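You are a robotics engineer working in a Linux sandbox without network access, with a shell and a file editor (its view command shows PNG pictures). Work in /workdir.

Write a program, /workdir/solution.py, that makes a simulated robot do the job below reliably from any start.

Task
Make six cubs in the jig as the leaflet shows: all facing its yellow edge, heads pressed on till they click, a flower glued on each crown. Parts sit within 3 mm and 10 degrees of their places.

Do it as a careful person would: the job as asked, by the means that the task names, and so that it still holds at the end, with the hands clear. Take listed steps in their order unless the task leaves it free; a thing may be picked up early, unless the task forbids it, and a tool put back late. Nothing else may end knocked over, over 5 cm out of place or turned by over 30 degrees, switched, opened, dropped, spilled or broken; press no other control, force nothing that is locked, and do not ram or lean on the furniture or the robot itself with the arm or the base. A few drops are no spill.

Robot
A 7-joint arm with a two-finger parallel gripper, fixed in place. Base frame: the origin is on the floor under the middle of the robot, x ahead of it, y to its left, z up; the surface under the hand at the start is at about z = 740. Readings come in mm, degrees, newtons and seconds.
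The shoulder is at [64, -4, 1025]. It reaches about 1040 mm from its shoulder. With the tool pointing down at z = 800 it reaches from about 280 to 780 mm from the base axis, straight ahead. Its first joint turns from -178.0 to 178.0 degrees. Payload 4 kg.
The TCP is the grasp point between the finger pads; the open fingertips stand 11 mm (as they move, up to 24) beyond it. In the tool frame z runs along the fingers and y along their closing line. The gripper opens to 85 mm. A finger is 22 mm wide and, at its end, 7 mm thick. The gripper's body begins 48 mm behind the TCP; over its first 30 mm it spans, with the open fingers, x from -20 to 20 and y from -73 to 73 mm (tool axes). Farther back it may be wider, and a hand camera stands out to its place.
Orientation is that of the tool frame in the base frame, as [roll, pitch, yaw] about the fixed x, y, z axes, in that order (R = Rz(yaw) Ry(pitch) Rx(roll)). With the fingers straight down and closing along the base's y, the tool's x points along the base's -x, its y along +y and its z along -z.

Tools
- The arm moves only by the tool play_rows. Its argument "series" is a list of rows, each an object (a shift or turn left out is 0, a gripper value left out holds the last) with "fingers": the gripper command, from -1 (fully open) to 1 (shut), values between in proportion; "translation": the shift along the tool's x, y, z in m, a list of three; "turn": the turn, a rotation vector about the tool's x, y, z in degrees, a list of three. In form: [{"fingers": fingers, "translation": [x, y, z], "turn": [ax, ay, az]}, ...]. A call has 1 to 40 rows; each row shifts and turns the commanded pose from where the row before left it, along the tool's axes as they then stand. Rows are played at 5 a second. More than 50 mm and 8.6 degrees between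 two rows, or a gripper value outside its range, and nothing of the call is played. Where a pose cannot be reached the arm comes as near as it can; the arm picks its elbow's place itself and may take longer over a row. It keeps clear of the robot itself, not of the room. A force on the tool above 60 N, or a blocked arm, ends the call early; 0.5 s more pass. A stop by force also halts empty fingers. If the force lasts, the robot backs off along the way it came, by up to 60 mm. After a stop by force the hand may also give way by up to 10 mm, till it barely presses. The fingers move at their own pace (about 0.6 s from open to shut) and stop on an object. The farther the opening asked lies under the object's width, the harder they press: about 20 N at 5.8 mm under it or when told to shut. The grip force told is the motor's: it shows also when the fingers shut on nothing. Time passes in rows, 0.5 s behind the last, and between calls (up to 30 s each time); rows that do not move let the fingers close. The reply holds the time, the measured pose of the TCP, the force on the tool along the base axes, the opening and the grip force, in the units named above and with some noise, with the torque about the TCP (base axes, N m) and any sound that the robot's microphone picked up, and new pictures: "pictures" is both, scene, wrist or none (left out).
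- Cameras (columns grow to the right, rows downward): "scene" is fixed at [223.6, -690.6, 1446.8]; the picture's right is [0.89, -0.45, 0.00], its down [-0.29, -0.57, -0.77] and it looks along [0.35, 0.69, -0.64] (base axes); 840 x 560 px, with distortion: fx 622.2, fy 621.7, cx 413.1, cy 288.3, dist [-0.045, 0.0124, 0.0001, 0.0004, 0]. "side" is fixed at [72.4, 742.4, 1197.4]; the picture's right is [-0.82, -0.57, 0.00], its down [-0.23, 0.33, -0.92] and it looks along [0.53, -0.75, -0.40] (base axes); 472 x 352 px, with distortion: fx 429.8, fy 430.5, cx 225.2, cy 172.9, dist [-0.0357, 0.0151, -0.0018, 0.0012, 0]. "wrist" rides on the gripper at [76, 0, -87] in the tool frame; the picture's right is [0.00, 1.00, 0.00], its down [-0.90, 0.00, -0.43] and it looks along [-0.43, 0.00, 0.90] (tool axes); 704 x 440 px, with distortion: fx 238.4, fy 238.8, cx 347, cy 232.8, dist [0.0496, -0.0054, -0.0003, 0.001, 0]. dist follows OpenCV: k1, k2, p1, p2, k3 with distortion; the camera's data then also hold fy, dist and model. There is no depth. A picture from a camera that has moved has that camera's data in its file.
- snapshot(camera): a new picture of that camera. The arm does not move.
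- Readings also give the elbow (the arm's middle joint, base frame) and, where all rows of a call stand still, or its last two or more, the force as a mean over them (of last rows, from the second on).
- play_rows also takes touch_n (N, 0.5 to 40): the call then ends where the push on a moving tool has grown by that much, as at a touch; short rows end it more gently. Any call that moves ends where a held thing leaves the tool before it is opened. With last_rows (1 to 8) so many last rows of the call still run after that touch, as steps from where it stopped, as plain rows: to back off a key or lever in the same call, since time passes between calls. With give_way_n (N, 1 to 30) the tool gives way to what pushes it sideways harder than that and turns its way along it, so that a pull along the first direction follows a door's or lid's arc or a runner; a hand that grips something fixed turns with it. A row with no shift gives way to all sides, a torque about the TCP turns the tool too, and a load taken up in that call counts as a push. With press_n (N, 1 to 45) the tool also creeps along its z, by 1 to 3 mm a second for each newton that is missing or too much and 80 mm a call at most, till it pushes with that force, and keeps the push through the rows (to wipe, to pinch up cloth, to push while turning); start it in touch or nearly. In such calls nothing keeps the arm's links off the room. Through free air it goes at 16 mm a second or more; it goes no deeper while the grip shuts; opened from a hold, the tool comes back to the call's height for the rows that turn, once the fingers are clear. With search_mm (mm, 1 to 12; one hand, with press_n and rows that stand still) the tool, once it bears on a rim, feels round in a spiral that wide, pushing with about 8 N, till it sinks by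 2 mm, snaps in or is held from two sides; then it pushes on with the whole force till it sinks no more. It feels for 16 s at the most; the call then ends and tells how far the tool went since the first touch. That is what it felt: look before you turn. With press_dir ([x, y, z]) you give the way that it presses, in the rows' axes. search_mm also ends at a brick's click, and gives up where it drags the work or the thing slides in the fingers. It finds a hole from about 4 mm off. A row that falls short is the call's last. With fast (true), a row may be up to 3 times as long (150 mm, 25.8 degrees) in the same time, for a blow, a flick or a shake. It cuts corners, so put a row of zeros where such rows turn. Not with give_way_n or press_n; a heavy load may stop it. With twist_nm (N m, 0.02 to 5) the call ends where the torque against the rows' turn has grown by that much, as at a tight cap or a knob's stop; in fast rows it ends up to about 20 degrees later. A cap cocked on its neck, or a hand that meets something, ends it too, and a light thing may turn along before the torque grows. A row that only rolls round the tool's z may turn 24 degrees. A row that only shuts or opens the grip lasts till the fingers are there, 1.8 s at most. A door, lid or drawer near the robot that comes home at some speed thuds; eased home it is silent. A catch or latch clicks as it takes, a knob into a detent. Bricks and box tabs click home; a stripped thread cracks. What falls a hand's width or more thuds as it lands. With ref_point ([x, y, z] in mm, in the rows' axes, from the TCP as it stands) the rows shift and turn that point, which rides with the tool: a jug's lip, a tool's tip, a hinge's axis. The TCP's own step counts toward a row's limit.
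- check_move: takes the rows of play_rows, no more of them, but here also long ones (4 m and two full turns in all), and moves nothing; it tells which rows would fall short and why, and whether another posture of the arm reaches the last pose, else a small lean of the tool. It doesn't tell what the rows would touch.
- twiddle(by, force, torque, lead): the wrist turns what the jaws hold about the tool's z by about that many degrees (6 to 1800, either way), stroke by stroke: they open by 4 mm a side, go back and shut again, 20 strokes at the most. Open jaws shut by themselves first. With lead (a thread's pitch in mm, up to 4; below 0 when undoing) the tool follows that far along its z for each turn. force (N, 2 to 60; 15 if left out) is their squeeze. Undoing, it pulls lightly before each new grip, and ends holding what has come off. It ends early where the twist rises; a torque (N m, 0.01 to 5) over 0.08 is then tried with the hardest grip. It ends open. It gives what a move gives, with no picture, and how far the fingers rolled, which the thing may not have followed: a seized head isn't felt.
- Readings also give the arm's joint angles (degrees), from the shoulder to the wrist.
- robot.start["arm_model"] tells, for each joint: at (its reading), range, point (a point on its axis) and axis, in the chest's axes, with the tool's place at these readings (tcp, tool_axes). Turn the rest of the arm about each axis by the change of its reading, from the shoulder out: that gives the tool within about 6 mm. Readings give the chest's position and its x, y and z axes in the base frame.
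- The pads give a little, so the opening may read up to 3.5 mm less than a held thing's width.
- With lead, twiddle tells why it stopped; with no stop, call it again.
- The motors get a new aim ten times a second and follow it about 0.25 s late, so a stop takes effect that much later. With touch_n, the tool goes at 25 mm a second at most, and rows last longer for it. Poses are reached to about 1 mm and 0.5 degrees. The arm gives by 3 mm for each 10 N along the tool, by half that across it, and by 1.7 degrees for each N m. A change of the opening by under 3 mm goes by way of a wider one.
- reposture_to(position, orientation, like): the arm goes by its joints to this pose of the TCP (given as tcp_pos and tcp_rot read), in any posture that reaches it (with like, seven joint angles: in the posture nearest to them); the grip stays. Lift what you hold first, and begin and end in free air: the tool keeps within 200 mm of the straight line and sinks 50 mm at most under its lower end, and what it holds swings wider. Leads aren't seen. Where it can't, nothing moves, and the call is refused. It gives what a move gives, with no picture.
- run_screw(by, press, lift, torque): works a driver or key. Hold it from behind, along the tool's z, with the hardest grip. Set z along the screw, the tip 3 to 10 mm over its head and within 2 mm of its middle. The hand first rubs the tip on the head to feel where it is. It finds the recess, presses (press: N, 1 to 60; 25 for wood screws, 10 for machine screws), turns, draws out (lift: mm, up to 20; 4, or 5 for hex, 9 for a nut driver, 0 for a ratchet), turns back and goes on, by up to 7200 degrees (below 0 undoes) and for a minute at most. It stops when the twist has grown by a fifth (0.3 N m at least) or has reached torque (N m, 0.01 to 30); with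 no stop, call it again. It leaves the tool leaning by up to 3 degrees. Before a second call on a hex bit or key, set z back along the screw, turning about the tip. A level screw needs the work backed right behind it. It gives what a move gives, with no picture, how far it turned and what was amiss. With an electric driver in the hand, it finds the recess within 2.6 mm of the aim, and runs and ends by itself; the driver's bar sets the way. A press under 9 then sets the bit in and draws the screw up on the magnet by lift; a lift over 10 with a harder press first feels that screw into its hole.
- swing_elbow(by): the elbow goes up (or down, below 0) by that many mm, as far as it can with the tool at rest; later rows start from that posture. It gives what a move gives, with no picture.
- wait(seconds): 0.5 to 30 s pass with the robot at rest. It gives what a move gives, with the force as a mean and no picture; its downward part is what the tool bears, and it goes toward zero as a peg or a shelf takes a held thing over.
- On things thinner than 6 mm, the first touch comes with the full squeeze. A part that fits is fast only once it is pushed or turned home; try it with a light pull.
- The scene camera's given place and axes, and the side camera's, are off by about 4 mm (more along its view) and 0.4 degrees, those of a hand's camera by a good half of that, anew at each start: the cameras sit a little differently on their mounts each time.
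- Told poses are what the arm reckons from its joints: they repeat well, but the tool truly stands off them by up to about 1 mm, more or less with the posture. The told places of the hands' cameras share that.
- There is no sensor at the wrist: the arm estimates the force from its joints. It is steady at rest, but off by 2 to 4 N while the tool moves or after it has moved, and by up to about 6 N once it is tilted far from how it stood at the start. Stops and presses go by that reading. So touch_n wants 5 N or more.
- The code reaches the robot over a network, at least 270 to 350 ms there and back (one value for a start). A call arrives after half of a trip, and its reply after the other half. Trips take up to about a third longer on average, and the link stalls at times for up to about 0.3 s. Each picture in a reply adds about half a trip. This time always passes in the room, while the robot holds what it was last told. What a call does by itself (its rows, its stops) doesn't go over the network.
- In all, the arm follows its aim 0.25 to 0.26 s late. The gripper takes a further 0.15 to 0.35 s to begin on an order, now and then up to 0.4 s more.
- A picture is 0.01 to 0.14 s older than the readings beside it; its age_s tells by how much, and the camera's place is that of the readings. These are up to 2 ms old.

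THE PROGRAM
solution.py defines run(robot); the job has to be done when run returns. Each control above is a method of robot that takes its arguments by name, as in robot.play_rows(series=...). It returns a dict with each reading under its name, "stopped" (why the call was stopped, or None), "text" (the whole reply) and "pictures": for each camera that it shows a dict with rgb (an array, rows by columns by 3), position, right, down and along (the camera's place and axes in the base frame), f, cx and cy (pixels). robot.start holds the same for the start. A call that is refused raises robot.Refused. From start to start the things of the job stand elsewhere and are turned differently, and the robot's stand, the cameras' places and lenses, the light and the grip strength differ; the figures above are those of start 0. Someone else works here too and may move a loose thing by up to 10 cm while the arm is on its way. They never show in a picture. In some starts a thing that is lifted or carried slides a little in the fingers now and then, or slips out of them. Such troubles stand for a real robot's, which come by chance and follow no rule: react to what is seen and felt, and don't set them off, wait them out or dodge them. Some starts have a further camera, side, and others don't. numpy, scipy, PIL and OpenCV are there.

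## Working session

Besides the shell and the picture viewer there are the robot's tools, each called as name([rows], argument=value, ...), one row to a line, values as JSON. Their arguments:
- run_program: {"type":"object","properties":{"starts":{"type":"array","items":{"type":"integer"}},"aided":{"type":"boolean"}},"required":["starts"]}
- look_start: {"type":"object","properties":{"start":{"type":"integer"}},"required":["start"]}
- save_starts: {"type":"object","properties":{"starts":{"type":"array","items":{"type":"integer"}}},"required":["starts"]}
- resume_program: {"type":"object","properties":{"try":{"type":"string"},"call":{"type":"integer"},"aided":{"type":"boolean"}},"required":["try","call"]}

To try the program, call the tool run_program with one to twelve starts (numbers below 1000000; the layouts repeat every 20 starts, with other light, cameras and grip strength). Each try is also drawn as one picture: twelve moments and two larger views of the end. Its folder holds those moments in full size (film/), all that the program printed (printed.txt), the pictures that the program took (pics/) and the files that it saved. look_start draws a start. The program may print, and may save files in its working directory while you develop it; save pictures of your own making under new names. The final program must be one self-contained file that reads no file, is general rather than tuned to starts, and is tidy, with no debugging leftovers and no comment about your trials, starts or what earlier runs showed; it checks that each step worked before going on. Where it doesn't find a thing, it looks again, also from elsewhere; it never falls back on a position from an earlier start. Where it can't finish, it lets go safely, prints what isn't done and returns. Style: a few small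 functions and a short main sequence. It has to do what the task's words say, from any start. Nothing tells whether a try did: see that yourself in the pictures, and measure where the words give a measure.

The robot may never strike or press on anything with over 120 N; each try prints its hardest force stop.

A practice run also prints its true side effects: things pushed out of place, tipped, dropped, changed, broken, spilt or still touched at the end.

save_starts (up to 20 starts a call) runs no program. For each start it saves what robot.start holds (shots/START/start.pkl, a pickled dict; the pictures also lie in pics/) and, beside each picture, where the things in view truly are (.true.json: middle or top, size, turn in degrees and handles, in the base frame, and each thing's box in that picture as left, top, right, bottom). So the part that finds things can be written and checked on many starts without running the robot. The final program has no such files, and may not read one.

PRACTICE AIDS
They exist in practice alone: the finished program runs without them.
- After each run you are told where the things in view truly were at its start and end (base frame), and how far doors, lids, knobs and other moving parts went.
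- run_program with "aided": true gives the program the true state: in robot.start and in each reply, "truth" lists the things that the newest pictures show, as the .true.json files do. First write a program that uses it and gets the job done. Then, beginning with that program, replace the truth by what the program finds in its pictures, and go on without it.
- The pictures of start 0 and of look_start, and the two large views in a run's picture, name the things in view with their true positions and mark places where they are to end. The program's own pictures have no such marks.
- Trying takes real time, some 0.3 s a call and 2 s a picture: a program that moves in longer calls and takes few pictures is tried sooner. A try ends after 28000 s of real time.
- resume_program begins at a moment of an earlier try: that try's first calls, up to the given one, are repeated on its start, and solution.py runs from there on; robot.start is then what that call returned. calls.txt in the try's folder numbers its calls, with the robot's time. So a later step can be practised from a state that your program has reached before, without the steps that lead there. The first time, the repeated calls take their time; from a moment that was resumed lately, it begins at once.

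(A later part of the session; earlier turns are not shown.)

run_program(starts=[7,8,10,11,12,13,14,15,16,17,18,24], aided=true)

```text
start 7: the program ran to its end; ended at 1161 s after 442 calls; force stops 0; side effects: none; picture: runs/018_start7/film.png
truly, at the start (base frame, mm): large cub body middle [562.0, 494.0, 755.0], turned 10.0 degrees; large flower middle [363.0, 113.0, 744.0], turned -29.0 degrees; large cub body middle [656.0, 294.0, 759.0], turned 62.0 degrees; large flower middle [656.0, 169.0, 744.0], turned -43.0 degrees; large cub body middle [725.0, 280.0, 755.0], turned -128.0 degrees; large flower middle [735.0, 97.0, 748.0], turned 103.0 degrees; large cub body middle [446.0, 132.0, 755.0], turned 12.0 degrees; large flower middle [512.0, 171.0, 744.0], turned 110.0 degrees; large cub body middle [363.0, 252.0, 755.0], turned 150.0 degrees; large flower middle [759.0, 204.0, 744.0], turned 7.0 degrees; large cub body middle [492.0, 420.0, 755.0], turned 108.0 degrees; large flower middle [671.0, -398.0, 744.0], turned 113.0 degrees; large cub head middle [411.0, -304.0, 754.0], turned 125.0 degrees; large cub head middle [744.0, -284.0, 754.0], turned 156.0 degrees; large cub head middle [356.0, -171.0, 754.0], turned 136.0 degrees; large cub head middle [658.0, -210.0, 758.0], turned -1.0 degrees
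truly, at the end (base frame, mm): large cub body middle [543.0, 40.0, 769.0], turned -90.0 degrees; large flower middle [544.0, 104.0, 809.0], turned -18.0 degrees; large cub body middle [605.0, -25.0, 769.0], turned -90.0 degrees; large flower middle [606.0, -24.0, 809.0], turned -18.0 degrees; large cub body middle [605.0, 103.0, 769.0], turned -90.0 degrees; large flower middle [606.0, 103.0, 809.0], turned 124.0 degrees; large cub body middle [543.0, 104.0, 769.0], turned -90.0 degrees; large flower middle [545.0, 41.0, 809.0], turned -164.0 degrees; large cub body middle [605.0, 40.0, 769.0], turned -90.0 degrees; large flower middle [607.0, 41.0, 809.0], turned -18.0 degrees; large cub body middle [543.0, -25.0, 769.0], turned -90.0 degrees; large flower middle [544.0, -25.0, 809.0], turned 125.0 degrees; large cub head middle [542.0, 40.0, 791.0], turned -90.0 degrees; large cub head middle [542.0, -25.0, 791.0], turned -93.0 degrees; large cub head middle [605.0, 40.0, 791.0], turned -89.0 degrees; large cub head middle [542.0, 104.0, 791.0], turned -91.0 degrees
293: the bottle does not go into its stand
331: the bottle does not go into its stand
calls 442 time 1161.1 real 1129

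start 8: the program ran to its end; ended at 253 s after 78 calls; force stops 0; side effects: none; picture: runs/018_start8/film.png
truly, at the start (base frame, mm): large cub body middle [525.0, 261.0, 759.0], turned 110.0 degrees; large flower middle [647.0, -29.0, 744.0], turned 9.0 degrees; large cub body middle [677.0, 170.0, 755.0], turned 131.0 degrees; large flower middle [661.0, -94.0, 744.0], turned -84.0 degrees; large cub body middle [660.0, 398.0, 755.0], turned -174.0 degrees; large flower middle [428.0, -15.0, 744.0], turned 174.0 degrees; large cub body middle [612.0, 145.0, 755.0], turned 163.0 degrees; large flower middle [488.0, -22.0, 744.0], turned -75.0 degrees; large cub body middle [463.0, 247.0, 759.0], turned 116.0 degrees; large flower middle [767.0, 168.0, 744.0], turned -149.0 degrees; large cub body middle [609.0, 409.0, 755.0], turned -80.0 degrees; large flower middle [788.0, -107.0, 744.0], turned -164.0 degrees; large cub head middle [396.0, -327.0, 754.0], turned -35.0 degrees; large cub head middle [815.0, -338.0, 754.0], turned -91.0 degrees; large cub head middle [662.0, -188.0, 758.0], turned -134.0 degrees; large cub head middle [407.0, -126.0, 754.0], turned 75.0 degrees
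truly, at the end (base frame, mm): large cub body middle [525.0, 261.0, 759.0], turned 110.0 degrees; large flower middle [647.0, -29.0, 744.0], turned 9.0 degrees; large cub body middle [677.0, 170.0, 755.0], turned 131.0 degrees; large flower middle [661.0, -94.0, 744.0], turned -84.0 degrees; large cub body middle [660.0, 398.0, 755.0], turned -174.0 degrees; large flower middle [428.0, -15.0, 744.0], turned 174.0 degrees; large cub body middle [612.0, 145.0, 755.0], turned 163.0 degrees; large flower middle [488.0, -22.0, 744.0], turned -75.0 degrees; large cub body middle [463.0, 247.0, 759.0], turned 116.0 degrees; large flower middle [767.0, 168.0, 744.0], turned -149.0 degrees; large cub body middle [609.0, 409.0, 755.0], turned -80.0 degrees; large flower middle [788.0, -107.0, 744.0], turned -164.0 degrees; large cub head middle [396.0, -327.0, 754.0], turned -35.0 degrees; large cub head middle [815.0, -338.0, 754.0], turned -91.0 degrees; large cub head middle [662.0, -188.0, 758.0], turned -134.0 degrees; large cub head middle [407.0, -126.0, 754.0], turned 75.0 degrees
11: the table is not felt where it is seen
25: the table is not felt where it is seen
37: the table is not felt where it is seen
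51: the table is not felt where it is seen
63: the table is not felt where it is seen
77: the table is not felt where it is seen
Stopped: the table is not felt where it is seen. Not done: body 1, body 2, body 3, body 4, body 5, body 6, head 1, head 2, head 3, head 4, head 5, head 6, flower 1, flower 2, flower 3, flower 4, flower 5, flower 6
calls 78 time 252.8 real 258

start 10: the program ran to its end; ended at 1894 s after 692 calls; force stops 0; side effects: none; picture: runs/018_start10/film.png
truly, at the start (base frame, mm): large cub body middle [470.0, 553.0, 755.0], turned -38.0 degrees; large flower middle [647.0, 87.0, 744.0], turned -13.0 degrees; large cub body middle [546.0, 548.0, 755.0], turned 76.0 degrees; large flower middle [648.0, 32.0, 744.0], turned 99.0 degrees; large cub body middle [631.0, 325.0, 759.0], turned 91.0 degrees; large flower middle [614.0, 269.0, 744.0], turned 50.0 degrees; large cub body middle [743.0, 362.0, 755.0], turned 93.0 degrees; large flower middle [783.0, 291.0, 744.0], turned -19.0 degrees; large cub body middle [636.0, 433.0, 759.0], turned 74.0 degrees; large flower middle [783.0, 114.0, 744.0], turned 22.0 degrees; large cub body middle [436.0, 118.0, 755.0], turned -170.0 degrees; large flower middle [859.0, -148.0, 744.0], turned 163.0 degrees; large cub head middle [358.0, -35.0, 754.0], turned -35.0 degrees; large cub head middle [542.0, -284.0, 754.0], turned 72.0 degrees; large cub head middle [564.0, -128.0, 758.0], turned -82.0 degrees; large cub head middle [649.0, -45.0, 758.0], turned 12.0 degrees
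truly, at the end (base frame, mm): large cub body middle [605.0, 140.0, 769.0], turned -91.0 degrees; large flower middle [546.0, 75.0, 809.0], turned -19.0 degrees; large cub body middle [605.0, 76.0, 769.0], turned -91.0 degrees; large flower middle [608.0, 76.0, 809.0], turned 123.0 degrees; large cub body middle [606.0, 204.0, 769.0], turned -90.0 degrees; large flower middle [609.0, 140.0, 809.0], turned -20.0 degrees; large cub body middle [543.0, 140.0, 769.0], turned -90.0 degrees; large flower middle [547.0, 140.0, 817.0], turned -90.0 degrees; large cub body middle [544.0, 76.0, 769.0], turned -90.0 degrees; large flower middle [545.0, 138.0, 809.0], turned -90.0 degrees; large cub body middle [543.0, 204.0, 769.0], turned -90.0 degrees; large cub head middle [543.0, 204.0, 791.0], turned -89.0 degrees; large cub head middle [543.0, 76.0, 791.0], turned -89.0 degrees; large cub head middle [604.0, 140.0, 791.0], turned -92.0 degrees; large cub head middle [604.0, 76.0, 791.0], turned -91.0 degrees; large cub head middle [542.0, 140.0, 791.0], turned -89.0 degrees
20: the fingers missed the body
21: stopped in row 3: the held thing left the tool; the commanded pose is 
50: the fingers missed the body
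51: stopped in row 3: the held thing left the tool; the commanded pose is 
112: the fingers missed the body
118: the fingers missed the body
119: stopped in row 3: the held thing left the tool; the commanded pose is 
125: the fingers missed the body
126: stopped in row 3: the held thing left the tool; the commanded pose is 
370: the flower does not sit as it should
392: the nozzle did not meet the crown
526: the flower does not sit as it should
559: no loose flower is in sight
590: no loose flower is in sight
624: no loose flower is in sight
656: no loose flower is in sight
691: no loose flower is in sight
Stopped: no loose flower is in sight. Not done: flower 5, flower 6
calls 692 time 1894.1 real 1709

start 11: the program ran to its end; ended at 1229 s after 479 calls; force stops 0; side effects: none; picture: runs/018_start11/film.png
truly, at the start (base frame, mm): large cub body middle [641.0, 330.0, 755.0], turned -86.0 degrees; large flower middle [736.0, 118.0, 744.0], turned 166.0 degrees; large cub body middle [452.0, -44.0, 755.0], turned 58.0 degrees; large flower middle [728.0, -109.0, 748.0], turned -77.0 degrees; large cub body middle [737.0, 212.0, 755.0], turned 58.0 degrees; large flower middle [787.0, -73.0, 744.0], turned 97.0 degrees; large cub body middle [404.0, 136.0, 755.0], turned 90.0 degrees; large cub body middle [468.0, 164.0, 755.0], turned 164.0 degrees; large flower middle [673.0, -229.0, 744.0], turned -105.0 degrees; large cub body middle [495.0, 23.0, 755.0], turned 15.0 degrees; large flower middle [789.0, 70.0, 744.0], turned 84.0 degrees; large cub head middle [672.0, -351.0, 758.0], turned -152.0 degrees; large cub head middle [554.0, -314.0, 758.0], turned -136.0 degrees; large cub head middle [752.0, -453.0, 754.0], turned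 -120.0 degrees; large cub head middle [383.0, -305.0, 754.0], turned 49.0 degrees; large cub head middle [470.0, -459.0, 754.0], turned -84.0 degrees
truly, at the end (base frame, mm): large cub body middle [605.0, -175.0, 769.0], turned -90.0 degrees; large flower middle [547.0, -173.0, 809.0], turned 125.0 degrees; large cub body middle [605.0, -111.0, 769.0], turned -90.0 degrees; large flower middle [547.0, -111.0, 809.0], turned -89.0 degrees; large cub body middle [543.0, -173.0, 769.0], turned -90.0 degrees; large flower middle [547.0, -110.0, 817.0], turned 53.0 degrees; large cub body middle [543.0, -46.0, 769.0], turned -90.0 degrees; large flower middle [759.0, -15.0, 744.0], turned 123.0 degrees; large cub body middle [543.0, -109.0, 769.0], turned -90.0 degrees; large flower middle [545.0, -45.0, 809.0], turned -16.0 degrees; large cub body middle [605.0, -46.0, 769.0], turned -92.0 degrees; large flower middle [546.0, -174.0, 817.0], turned 55.0 degrees; large cub head middle [605.0, -111.0, 791.0], turned -87.0 degrees; large cub head middle [605.0, -46.0, 791.0], turned -90.0 degrees; large cub head middle [542.0, -46.0, 791.0], turned -88.0 degrees; large cub head middle [542.0, -109.0, 791.0], turned -90.0 degrees
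20: the fingers missed the body
21: stopped in row 3: the held thing left the tool; the commanded pose is 
37: the fingers missed the body
38: stopped in row 3: the held thing left the tool; the commanded pose is 
88: the fingers missed the body
271: the flower does not sit as it should
293: the nozzle did not meet the crown
361: the flower does not sit as it should
383: the nozzle did not meet the crown
453: something is in the way round the flower
458: something is in the way round the flower
463: something is in the way round the flower
468: something is in the way round the flower
473: something is in the way round the flower
478: something is in the way round the flower
Stopped: something is in the way round the flower. Not done: flower 4, flower 5, flower 6
calls 479 time 1229.2 real 1170

start 12: the program ran to its end; ended at 1186 s after 449 calls; force stops 0; side effects: none; picture: runs/018_start12/film.png
truly, at the start (base frame, mm): large cub body middle [594.0, 130.0, 759.0], turned -63.0 degrees; large flower middle [737.0, 39.0, 744.0], turned -100.0 degrees; large cub body middle [617.0, 289.0, 755.0], turned 170.0 degrees; large flower middle [782.0, -106.0, 744.0], turned -40.0 degrees; large cub body middle [477.0, 32.0, 755.0], turned 98.0 degrees; large flower middle [792.0, 185.0, 744.0], turned 86.0 degrees; large cub body middle [437.0, -43.0, 755.0], turned -96.0 degrees; large flower middle [384.0, -309.0, 744.0], turned -53.0 degrees; large cub body middle [759.0, 104.0, 755.0], turned -11.0 degrees; large flower middle [788.0, -59.0, 744.0], turned 74.0 degrees; large cub body middle [473.0, 127.0, 755.0], turned -63.0 degrees; large flower middle [790.0, -222.0, 744.0], turned 59.0 degrees; large cub head middle [412.0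, -428.0, 754.0], turned -19.0 degrees; large cub head middle [750.0, -418.0, 754.0], turned 20.0 degrees; large cub head middle [673.0, -541.0, 754.0], turned 7.0 degrees; large cub head middle [451.0, -263.0, 754.0], turned 80.0 degrees
truly, at the end (base frame, mm): large cub body middle [605.0, -110.0, 769.0], turned -91.0 degrees; large flower middle [606.0, -46.0, 809.0], turned -162.0 degrees; large cub body middle [543.0, -45.0, 769.0], turned -90.0 degrees; large flower middle [606.0, -109.0, 809.0], turned -89.0 degrees; large cub body middle [605.0, -47.0, 769.0], turned -90.0 degrees; large flower middle [545.0, -46.0, 809.0], turned -18.0 degrees; large cub body middle [542.0, -109.0, 769.0], turned -90.0 degrees; large flower middle [545.0, -111.0, 809.0], turned -18.0 degrees; large cub body middle [606.0, -173.0, 769.0], turned -90.0 degrees; large flower middle [606.0, -174.0, 809.0], turned -18.0 degrees; large cub body middle [543.0, -174.0, 769.0], turned -90.0 degrees; large flower middle [544.0, -174.0, 809.0], turned -18.0 degrees; large cub head middle [605.0, -47.0, 791.0], turned -89.0 degrees; large cub head middle [542.0, -109.0, 791.0], turned -92.0 degrees; large cub head middle [542.0, -174.0, 791.0], turned -91.0 degrees; large cub head middle [605.0, -110.0, 791.0], turned -90.0 degrees
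155: the head is no longer where it was
calls 449 time 1185.3 real 1144

start 13: the program ran to its end; ended at 1296 s after 481 calls; force stops 0; side effects: none; picture: runs/018_start13/film.png
truly, at the start (base frame, mm): large cub body middle [830.0, 411.0, 755.0], turned 161.0 degrees; large flower middle [454.0, 264.0, 744.0], turned -71.0 degrees; large cub body middle [628.0, 274.0, 755.0], turned 34.0 degrees; large flower middle [694.0, 79.0, 748.0], turned -130.0 degrees; large cub body middle [501.0, 375.0, 755.0], turned 103.0 degrees; large flower middle [741.0, 344.0, 744.0], turned -130.0 degrees; large cub body middle [606.0, 537.0, 755.0], turned 150.0 degrees; large flower middle [700.0, 153.0, 748.0], turned 124.0 degrees; large cub body middle [467.0, 425.0, 755.0], turned 100.0 degrees; large flower middle [779.0, 78.0, 744.0], turned 114.0 degrees; large cub body middle [557.0, 447.0, 759.0], turned 31.0 degrees; large flower middle [784.0, 305.0, 744.0], turned -95.0 degrees; large cub head middle [739.0, -255.0, 754.0], turned 72.0 degrees; large cub head middle [453.0, -273.0, 754.0], turned 178.0 degrees; large cub head middle [604.0, -171.0, 758.0], turned 174.0 degrees; large cub head middle [455.0, -27.0, 754.0], turned -147.0 degrees
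truly, at the end (base frame, mm): large cub body middle [543.0, 140.0, 769.0], turned -91.0 degrees; large flower middle [545.0, 204.0, 809.0], turned -89.0 degrees; large cub body middle [606.0, 205.0, 769.0], turned -90.0 degrees; large flower middle [607.0, 204.0, 809.0], turned -162.0 degrees; large cub body middle [605.0, 77.0, 769.0], turned -90.0 degrees; large flower middle [544.0, 76.0, 809.0], turned 125.0 degrees; large cub body middle [543.0, 77.0, 769.0], turned -90.0 degrees; large flower middle [543.0, 141.0, 809.0], turned 125.0 degrees; large cub body middle [543.0, 204.0, 769.0], turned -90.0 degrees; large flower middle [607.0, 75.0, 809.0], turned 54.0 degrees; large cub body middle [605.0, 139.0, 769.0], turned -90.0 degrees; large flower middle [606.0, 139.0, 809.0], turned -162.0 degrees; large cub head middle [542.0, 204.0, 791.0], turned -91.0 degrees; large cub head middle [543.0, 77.0, 791.0], turned -90.0 degrees; large cub head middle [605.0, 139.0, 791.0], turned -90.0 degrees; large cub head middle [542.0, 140.0, 791.0], turned -91.0 degrees
182: the head is not in the fingers as it was
194: the head is not in the fingers as it was
calls 481 time 1295.9 real 1229

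start 14: the program ran to its end; ended at 1137 s after 445 calls; force stops 0; side effects: none; picture: runs/018_start14/film.png
truly, at the start (base frame, mm): large cub body middle [747.0, 183.0, 755.0], turned 0.0 degrees; large flower middle [395.0, 122.0, 744.0], turned 114.0 degrees; large cub body middle [391.0, -64.0, 755.0], turned -45.0 degrees; large flower middle [698.0, -74.0, 748.0], turned 92.0 degrees; large cub body middle [651.0, 297.0, 755.0], turned -11.0 degrees; large flower middle [481.0, 95.0, 744.0], turned 164.0 degrees; large cub body middle [580.0, 280.0, 755.0], turned -134.0 degrees; large flower middle [656.0, -143.0, 744.0], turned 159.0 degrees; large cub body middle [743.0, 63.0, 755.0], turned -153.0 degrees; large flower middle [465.0, -103.0, 744.0], turned -126.0 degrees; large cub body middle [574.0, 79.0, 759.0], turned 96.0 degrees; large flower middle [765.0, -263.0, 744.0], turned 159.0 degrees; large cub head middle [419.0, -413.0, 754.0], turned 30.0 degrees; large cub head middle [616.0, -287.0, 758.0], turned -67.0 degrees; large cub head middle [807.0, -460.0, 754.0], turned -161.0 degrees; large cub head middle [476.0, -230.0, 754.0], turned -128.0 degrees
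truly, at the end (base frame, mm): large cub body middle [543.0, -110.0, 769.0], turned -90.0 degrees; large flower middle [608.0, -174.0, 809.0], turned 124.0 degrees; large cub body middle [605.0, -110.0, 769.0], turned -90.0 degrees; large flower middle [607.0, -46.0, 809.0], turned 125.0 degrees; large cub body middle [542.0, -45.0, 769.0], turned -90.0 degrees; large flower middle [545.0, -45.0, 809.0], turned 126.0 degrees; large cub body middle [605.0, -175.0, 769.0], turned -90.0 degrees; large flower middle [545.0, -109.0, 809.0], turned 125.0 degrees; large cub body middle [543.0, -174.0, 769.0], turned -90.0 degrees; large flower middle [544.0, -174.0, 809.0], turned -89.0 degrees; large cub body middle [606.0, -46.0, 769.0], turned -91.0 degrees; large flower middle [606.0, -110.0, 809.0], turned 126.0 degrees; large cub head middle [604.0, -175.0, 791.0], turned -91.0 degrees; large cub head middle [605.0, -46.0, 791.0], turned -90.0 degrees; large cub head middle [605.0, -110.0, 791.0], turned -89.0 degrees; large cub head middle [543.0, -110.0, 791.0], turned -90.0 degrees
calls 445 time 1136.9 real 1118

start 15: the program ran to its end; ended at 1190 s after 454 calls; force stops 0; side effects: none; picture: runs/018_start15/film.png
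truly, at the start (base frame, mm): large cub body middle [777.0, 366.0, 755.0], turned -10.0 degrees; large flower middle [396.0, 368.0, 744.0], turned -137.0 degrees; large cub body middle [515.0, 518.0, 755.0], turned -24.0 degrees; large flower middle [647.0, -17.0, 744.0], turned -122.0 degrees; large cub body middle [501.0, 454.0, 755.0], turned -2.0 degrees; large flower middle [400.0, 85.0, 744.0], turned -61.0 degrees; large cub body middle [760.0, 287.0, 755.0], turned -70.0 degrees; large flower middle [738.0, 121.0, 748.0], turned 15.0 degrees; large cub body middle [422.0, 239.0, 755.0], turned -90.0 degrees; large flower middle [390.0, -130.0, 744.0], turned -57.0 degrees; large cub body middle [570.0, 344.0, 759.0], turned 103.0 degrees; large flower middle [788.0, 232.0, 744.0], turned -151.0 degrees; large cub head middle [551.0, -168.0, 758.0], turned 17.0 degrees; large cub head middle [610.0, -214.0, 758.0], turned 85.0 degrees; large cub head middle [749.0, -199.0, 754.0], turned -8.0 degrees; large cub head middle [656.0, -155.0, 758.0], turned -173.0 degrees
truly, at the end (base frame, mm): large cub body middle [605.0, 153.0, 769.0], turned -90.0 degrees; large flower middle [544.0, 26.0, 809.0], turned -162.0 degrees; large cub body middle [543.0, 90.0, 769.0], turned -90.0 degrees; large flower middle [605.0, 90.0, 809.0], turned -89.0 degrees; large cub body middle [543.0, 154.0, 769.0], turned -90.0 degrees; large flower middle [544.0, 155.0, 809.0], turned -91.0 degrees; large cub body middle [606.0, 89.0, 769.0], turned -90.0 degrees; large flower middle [607.0, 155.0, 809.0], turned -17.0 degrees; large cub body middle [543.0, 27.0, 769.0], turned -90.0 degrees; large flower middle [544.0, 90.0, 809.0], turned -18.0 degrees; large cub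 body middle [605.0, 27.0, 769.0], turned -90.0 degrees; large flower middle [607.0, 26.0, 809.0], turned 125.0 degrees; large cub head middle [604.0, 153.0, 791.0], turned -91.0 degrees; large cub head middle [604.0, 27.0, 791.0], turned -89.0 degrees; large cub head middle [542.0, 27.0, 791.0], turned -91.0 degrees; large cub head middle [542.0, 154.0, 791.0], turned -90.0 degrees
31: the fingers missed the body
calls 454 time 1189.8 real 1134

start 16: the program ran to its end; ended at 694 s after 278 calls; force stops 0; side effects: none; picture: runs/018_start16/film.png
truly, at the start (base frame, mm): large cub body middle [662.0, 370.0, 759.0], turned -14.0 degrees; large flower middle [655.0, 219.0, 744.0], turned 117.0 degrees; large cub body middle [585.0, 492.0, 755.0], turned -25.0 degrees; large flower middle [612.0, 223.0, 744.0], turned -27.0 degrees; large cub body middle [664.0, 287.0, 759.0], turned -51.0 degrees; large flower middle [451.0, 170.0, 744.0], turned 4.0 degrees; large cub body middle [763.0, 447.0, 755.0], turned -146.0 degrees; large flower middle [399.0, 144.0, 744.0], turned -113.0 degrees; large cub body middle [433.0, 292.0, 755.0], turned 62.0 degrees; large flower middle [781.0, 79.0, 744.0], turned 62.0 degrees; large cub body middle [409.0, 487.0, 755.0], turned -60.0 degrees; large flower middle [699.0, 64.0, 748.0], turned 161.0 degrees; large cub head middle [664.0, -366.0, 754.0], turned 23.0 degrees; large cub head middle [424.0, -5.0, 754.0], turned -162.0 degrees; large cub head middle [499.0, -168.0, 754.0], turned 19.0 degrees; large cub head middle [569.0, -172.0, 758.0], turned 115.0 degrees
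truly, at the end (base frame, mm): large cub body middle [606.0, 90.0, 769.0], turned -90.0 degrees; large flower middle [655.0, 219.0, 744.0], turned 117.0 degrees; large cub body middle [543.0, 154.0, 769.0], turned -90.0 degrees; large flower middle [612.0, 223.0, 744.0], turned -27.0 degrees; large cub body middle [605.0, 154.0, 769.0], turned -90.0 degrees; large flower middle [451.0, 170.0, 744.0], turned 4.0 degrees; large cub body middle [544.0, 90.0, 769.0], turned -89.0 degrees; large flower middle [399.0, 144.0, 744.0], turned -113.0 degrees; large cub body middle [605.0, 25.0, 769.0], turned -89.0 degrees; large flower middle [781.0, 79.0, 744.0], turned 62.0 degrees; large cub body middle [543.0, 25.0, 769.0], turned -89.0 degrees; large flower middle [699.0, 64.0, 748.0], turned 161.0 degrees; large cub head middle [547.0, 270.0, 761.0], turned -28.0 degrees; large cub head middle [543.0, 25.0, 791.0], turned -88.0 degrees; large cub head middle [499.0, -168.0, 754.0], turned 19.0 degrees; large cub head middle [569.0, -172.0, 758.0], turned 115.0 degrees
150: something is in the way round the head
183: no good grip on a head
214: no good grip on a head
219: something is in the way round the head
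250: no good grip on a head
277: stopped in row 3: the held thing left the tool; the commanded pose is 
Stopped: stopped in row 3: the held thing left the tool; the commanded pose is now the measured one. Not done: head 2, head 3, head 4, head 5, head 6, flower 1, flower 2, flower 3, flower 4, flower 5, flower 6
calls 278 time 693.6 real 706

start 17: the program ran to its end; ended at 1210 s after 474 calls; force stops 0; side effects: none; picture: runs/018_start17/film.png
truly, at the start (base frame, mm): large cub body middle [648.0, 274.0, 759.0], turned -98.0 degrees; large flower middle [811.0, 261.0, 744.0], turned -34.0 degrees; large cub body middle [400.0, 316.0, 755.0], turned 70.0 degrees; large flower middle [654.0, -11.0, 744.0], turned 43.0 degrees; large cub body middle [584.0, 120.0, 755.0], turned -20.0 degrees; large flower middle [768.0, -174.0, 744.0], turned -155.0 degrees; large cub body middle [792.0, 72.0, 755.0], turned -179.0 degrees; large flower middle [672.0, 111.0, 744.0], turned 128.0 degrees; large cub body middle [580.0, 409.0, 755.0], turned -156.0 degrees; large flower middle [766.0, 134.0, 744.0], turned -140.0 degrees; large cub body middle [581.0, 190.0, 759.0], turned 111.0 degrees; large flower middle [744.0, -333.0, 744.0], turned -136.0 degrees; large cub head middle [363.0, -89.0, 754.0], turned 168.0 degrees; large cub head middle [638.0, -409.0, 754.0], turned -111.0 degrees; large cub head middle [456.0, -433.0, 754.0], turned -92.0 degrees; large cub head middle [671.0, -223.0, 758.0], turned -126.0 degrees
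truly, at the end (base frame, mm): large cub body middle [543.0, -10.0, 769.0], turned -90.0 degrees; large flower middle [544.0, 54.0, 809.0], turned -90.0 degrees; large cub body middle [605.0, -73.0, 769.0], turned -90.0 degrees; large flower middle [606.0, -74.0, 809.0], turned 54.0 degrees; large cub body middle [605.0, 55.0, 769.0], turned -90.0 degrees; large flower middle [545.0, -10.0, 809.0], turned -162.0 degrees; large cub body middle [544.0, 53.0, 769.0], turned -90.0 degrees; large flower middle [606.0, -11.0, 809.0], turned 126.0 degrees; large cub body middle [543.0, -75.0, 769.0], turned -90.0 degrees; large flower middle [545.0, -75.0, 809.0], turned 126.0 degrees; large cub body middle [605.0, -11.0, 769.0], turned -91.0 degrees; large flower middle [607.0, 55.0, 809.0], turned 162.0 degrees; large cub head middle [604.0, -73.0, 791.0], turned -89.0 degrees; large cub head middle [604.0, -11.0, 791.0], turned -92.0 degrees; large cub head middle [542.0, -75.0, 791.0], turned -93.0 degrees; large cub head middle [604.0, 55.0, 791.0], turned -89.0 degrees
203: stopped in row 8: the held thing left the tool; the commanded pose is 
calls 474 time 1210.3 real 1216

start 18: the program ran to its end; ended at 837 s after 330 calls; force stops 0; side effects: none; picture: runs/018_start18/film.png
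truly, at the start (base frame, mm): large cub body middle [464.0, 120.0, 755.0], turned -161.0 degrees; large flower middle [794.0, 145.0, 744.0], turned -80.0 degrees; large cub body middle [463.0, 367.0, 755.0], turned 12.0 degrees; large flower middle [761.0, 218.0, 744.0], turned 1.0 degrees; large cub body middle [630.0, 308.0, 759.0], turned 39.0 degrees; large flower middle [715.0, 93.0, 748.0], turned 4.0 degrees; large cub body middle [710.0, 256.0, 755.0], turned -84.0 degrees; large flower middle [453.0, -18.0, 744.0], turned 130.0 degrees; large cub body middle [565.0, 127.0, 755.0], turned -27.0 degrees; large flower middle [728.0, 177.0, 744.0], turned 78.0 degrees; large cub body middle [666.0, 399.0, 755.0], turned 173.0 degrees; large flower middle [774.0, -349.0, 744.0], turned 91.0 degrees; large cub head middle [643.0, -429.0, 754.0], turned -147.0 degrees; large cub head middle [421.0, -234.0, 754.0], turned 137.0 degrees; large cub head middle [652.0, -210.0, 758.0], turned 37.0 degrees; large cub head middle [408.0, -130.0, 754.0], turned -160.0 degrees
truly, at the end (base frame, mm): large cub body middle [543.0, -74.0, 769.0], turned -90.0 degrees; large flower middle [794.0, 145.0, 744.0], turned -80.0 degrees; large cub body middle [544.0, -11.0, 769.0], turned -90.0 degrees; large flower middle [761.0, 218.0, 744.0], turned 1.0 degrees; large cub body middle [606.0, -10.0, 769.0], turned -90.0 degrees; large flower middle [715.0, 93.0, 748.0], turned 4.0 degrees; large cub body middle [606.0, -74.0, 769.0], turned -89.0 degrees; large flower middle [453.0, -18.0, 744.0], turned 130.0 degrees; large cub body middle [606.0, 54.0, 769.0], turned -90.0 degrees; large flower middle [728.0, 177.0, 744.0], turned 78.0 degrees; large cub body middle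 [544.0, 53.0, 769.0], turned -90.0 degrees; large flower middle [774.0, -349.0, 744.0], turned 91.0 degrees; large cub head middle [605.0, -10.0, 791.0], turned -89.0 degrees; large cub head middle [544.0, 53.0, 791.0], turned -88.0 degrees; large cub head middle [605.0, -74.0, 791.0], turned -90.0 degrees; large cub head middle [543.0, -11.0, 791.0], turned -90.0 degrees
129: the head is not in the fingers as it was
141: the head is not in the fingers as it was
153: the head is not in the fingers as it was
165: the head is not in the fingers as it was
177: the head is not in the fingers as it was
200: the head is not in the fingers as it was
265: the head is not in the fingers as it was
277: the head is not in the fingers as it was
289: the head is not in the fingers as it was
301: the head is not in the fingers as it was
313: the head is not in the fingers as it was
325: the head is not in the fingers as it was
Stopped: the head is not in the fingers as it was. Not done: head 6, flower 1, flower 2, flower 3, flower 4, flower 5, flower 6
calls 330 time 837.1 real 872

start 24: the program ran to its end; ended at 1140 s after 448 calls; force stops 0; side effects: none; picture: runs/018_start24/film.png
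truly, at the start (base frame, mm): large cub body middle [767.0, 139.0, 755.0], turned -148.0 degrees; large flower middle [458.0, 103.0, 744.0], turned -167.0 degrees; large cub body middle [401.0, -86.0, 755.0], turned -36.0 degrees; large flower middle [459.0, -285.0, 744.0], turned -122.0 degrees; large cub body middle [559.0, 221.0, 759.0], turned -24.0 degrees; large flower middle [735.0, -107.0, 748.0], turned 60.0 degrees; large cub body middle [664.0, 324.0, 755.0], turned 144.0 degrees; large flower middle [455.0, -89.0, 744.0], turned -164.0 degrees; large cub body middle [469.0, 24.0, 755.0], turned 160.0 degrees; large flower middle [779.0, -435.0, 744.0], turned -2.0 degrees; large cub body middle [584.0, 108.0, 759.0], turned -165.0 degrees; large flower middle [742.0, 62.0, 744.0], turned 3.0 degrees; large cub head middle [400.0, -312.0, 754.0], turned -146.0 degrees; large cub head middle [635.0, -366.0, 758.0], turned 132.0 degrees; large cub head middle [676.0, -512.0, 754.0], turned -71.0 degrees; large cub head middle [642.0, -304.0, 758.0], turned -86.0 degrees
truly, at the end (base frame, mm): large cub body middle [543.0, -46.0, 769.0], turned -90.0 degrees; large flower middle [606.0, -175.0, 809.0], turned -162.0 degrees; large cub body middle [543.0, -110.0, 769.0], turned -90.0 degrees; large flower middle [606.0, -110.0, 809.0], turned -90.0 degrees; large cub body middle [605.0, -46.0, 769.0], turned -91.0 degrees; large flower middle [604.0, -45.0, 809.0], turned 54.0 degrees; large cub body middle [543.0, -173.0, 769.0], turned -90.0 degrees; large flower middle [545.0, -46.0, 809.0], turned -163.0 degrees; large cub body middle [605.0, -174.0, 769.0], turned -90.0 degrees; large flower middle [542.0, -174.0, 809.0], turned -90.0 degrees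; large cub body middle [604.0, -109.0, 769.0], turned -90.0 degrees; large flower middle [543.0, -110.0, 809.0], turned -18.0 degrees; large cub head middle [542.0, -174.0, 791.0], turned -88.0 degrees; large cub head middle [604.0, -110.0, 791.0], turned -87.0 degrees; large cub head middle [604.0, -174.0, 791.0], turned -88.0 degrees; large cub head middle [542.0, -46.0, 791.0], turned -93.0 degrees
calls 448 time 1139.8 real 1111
```

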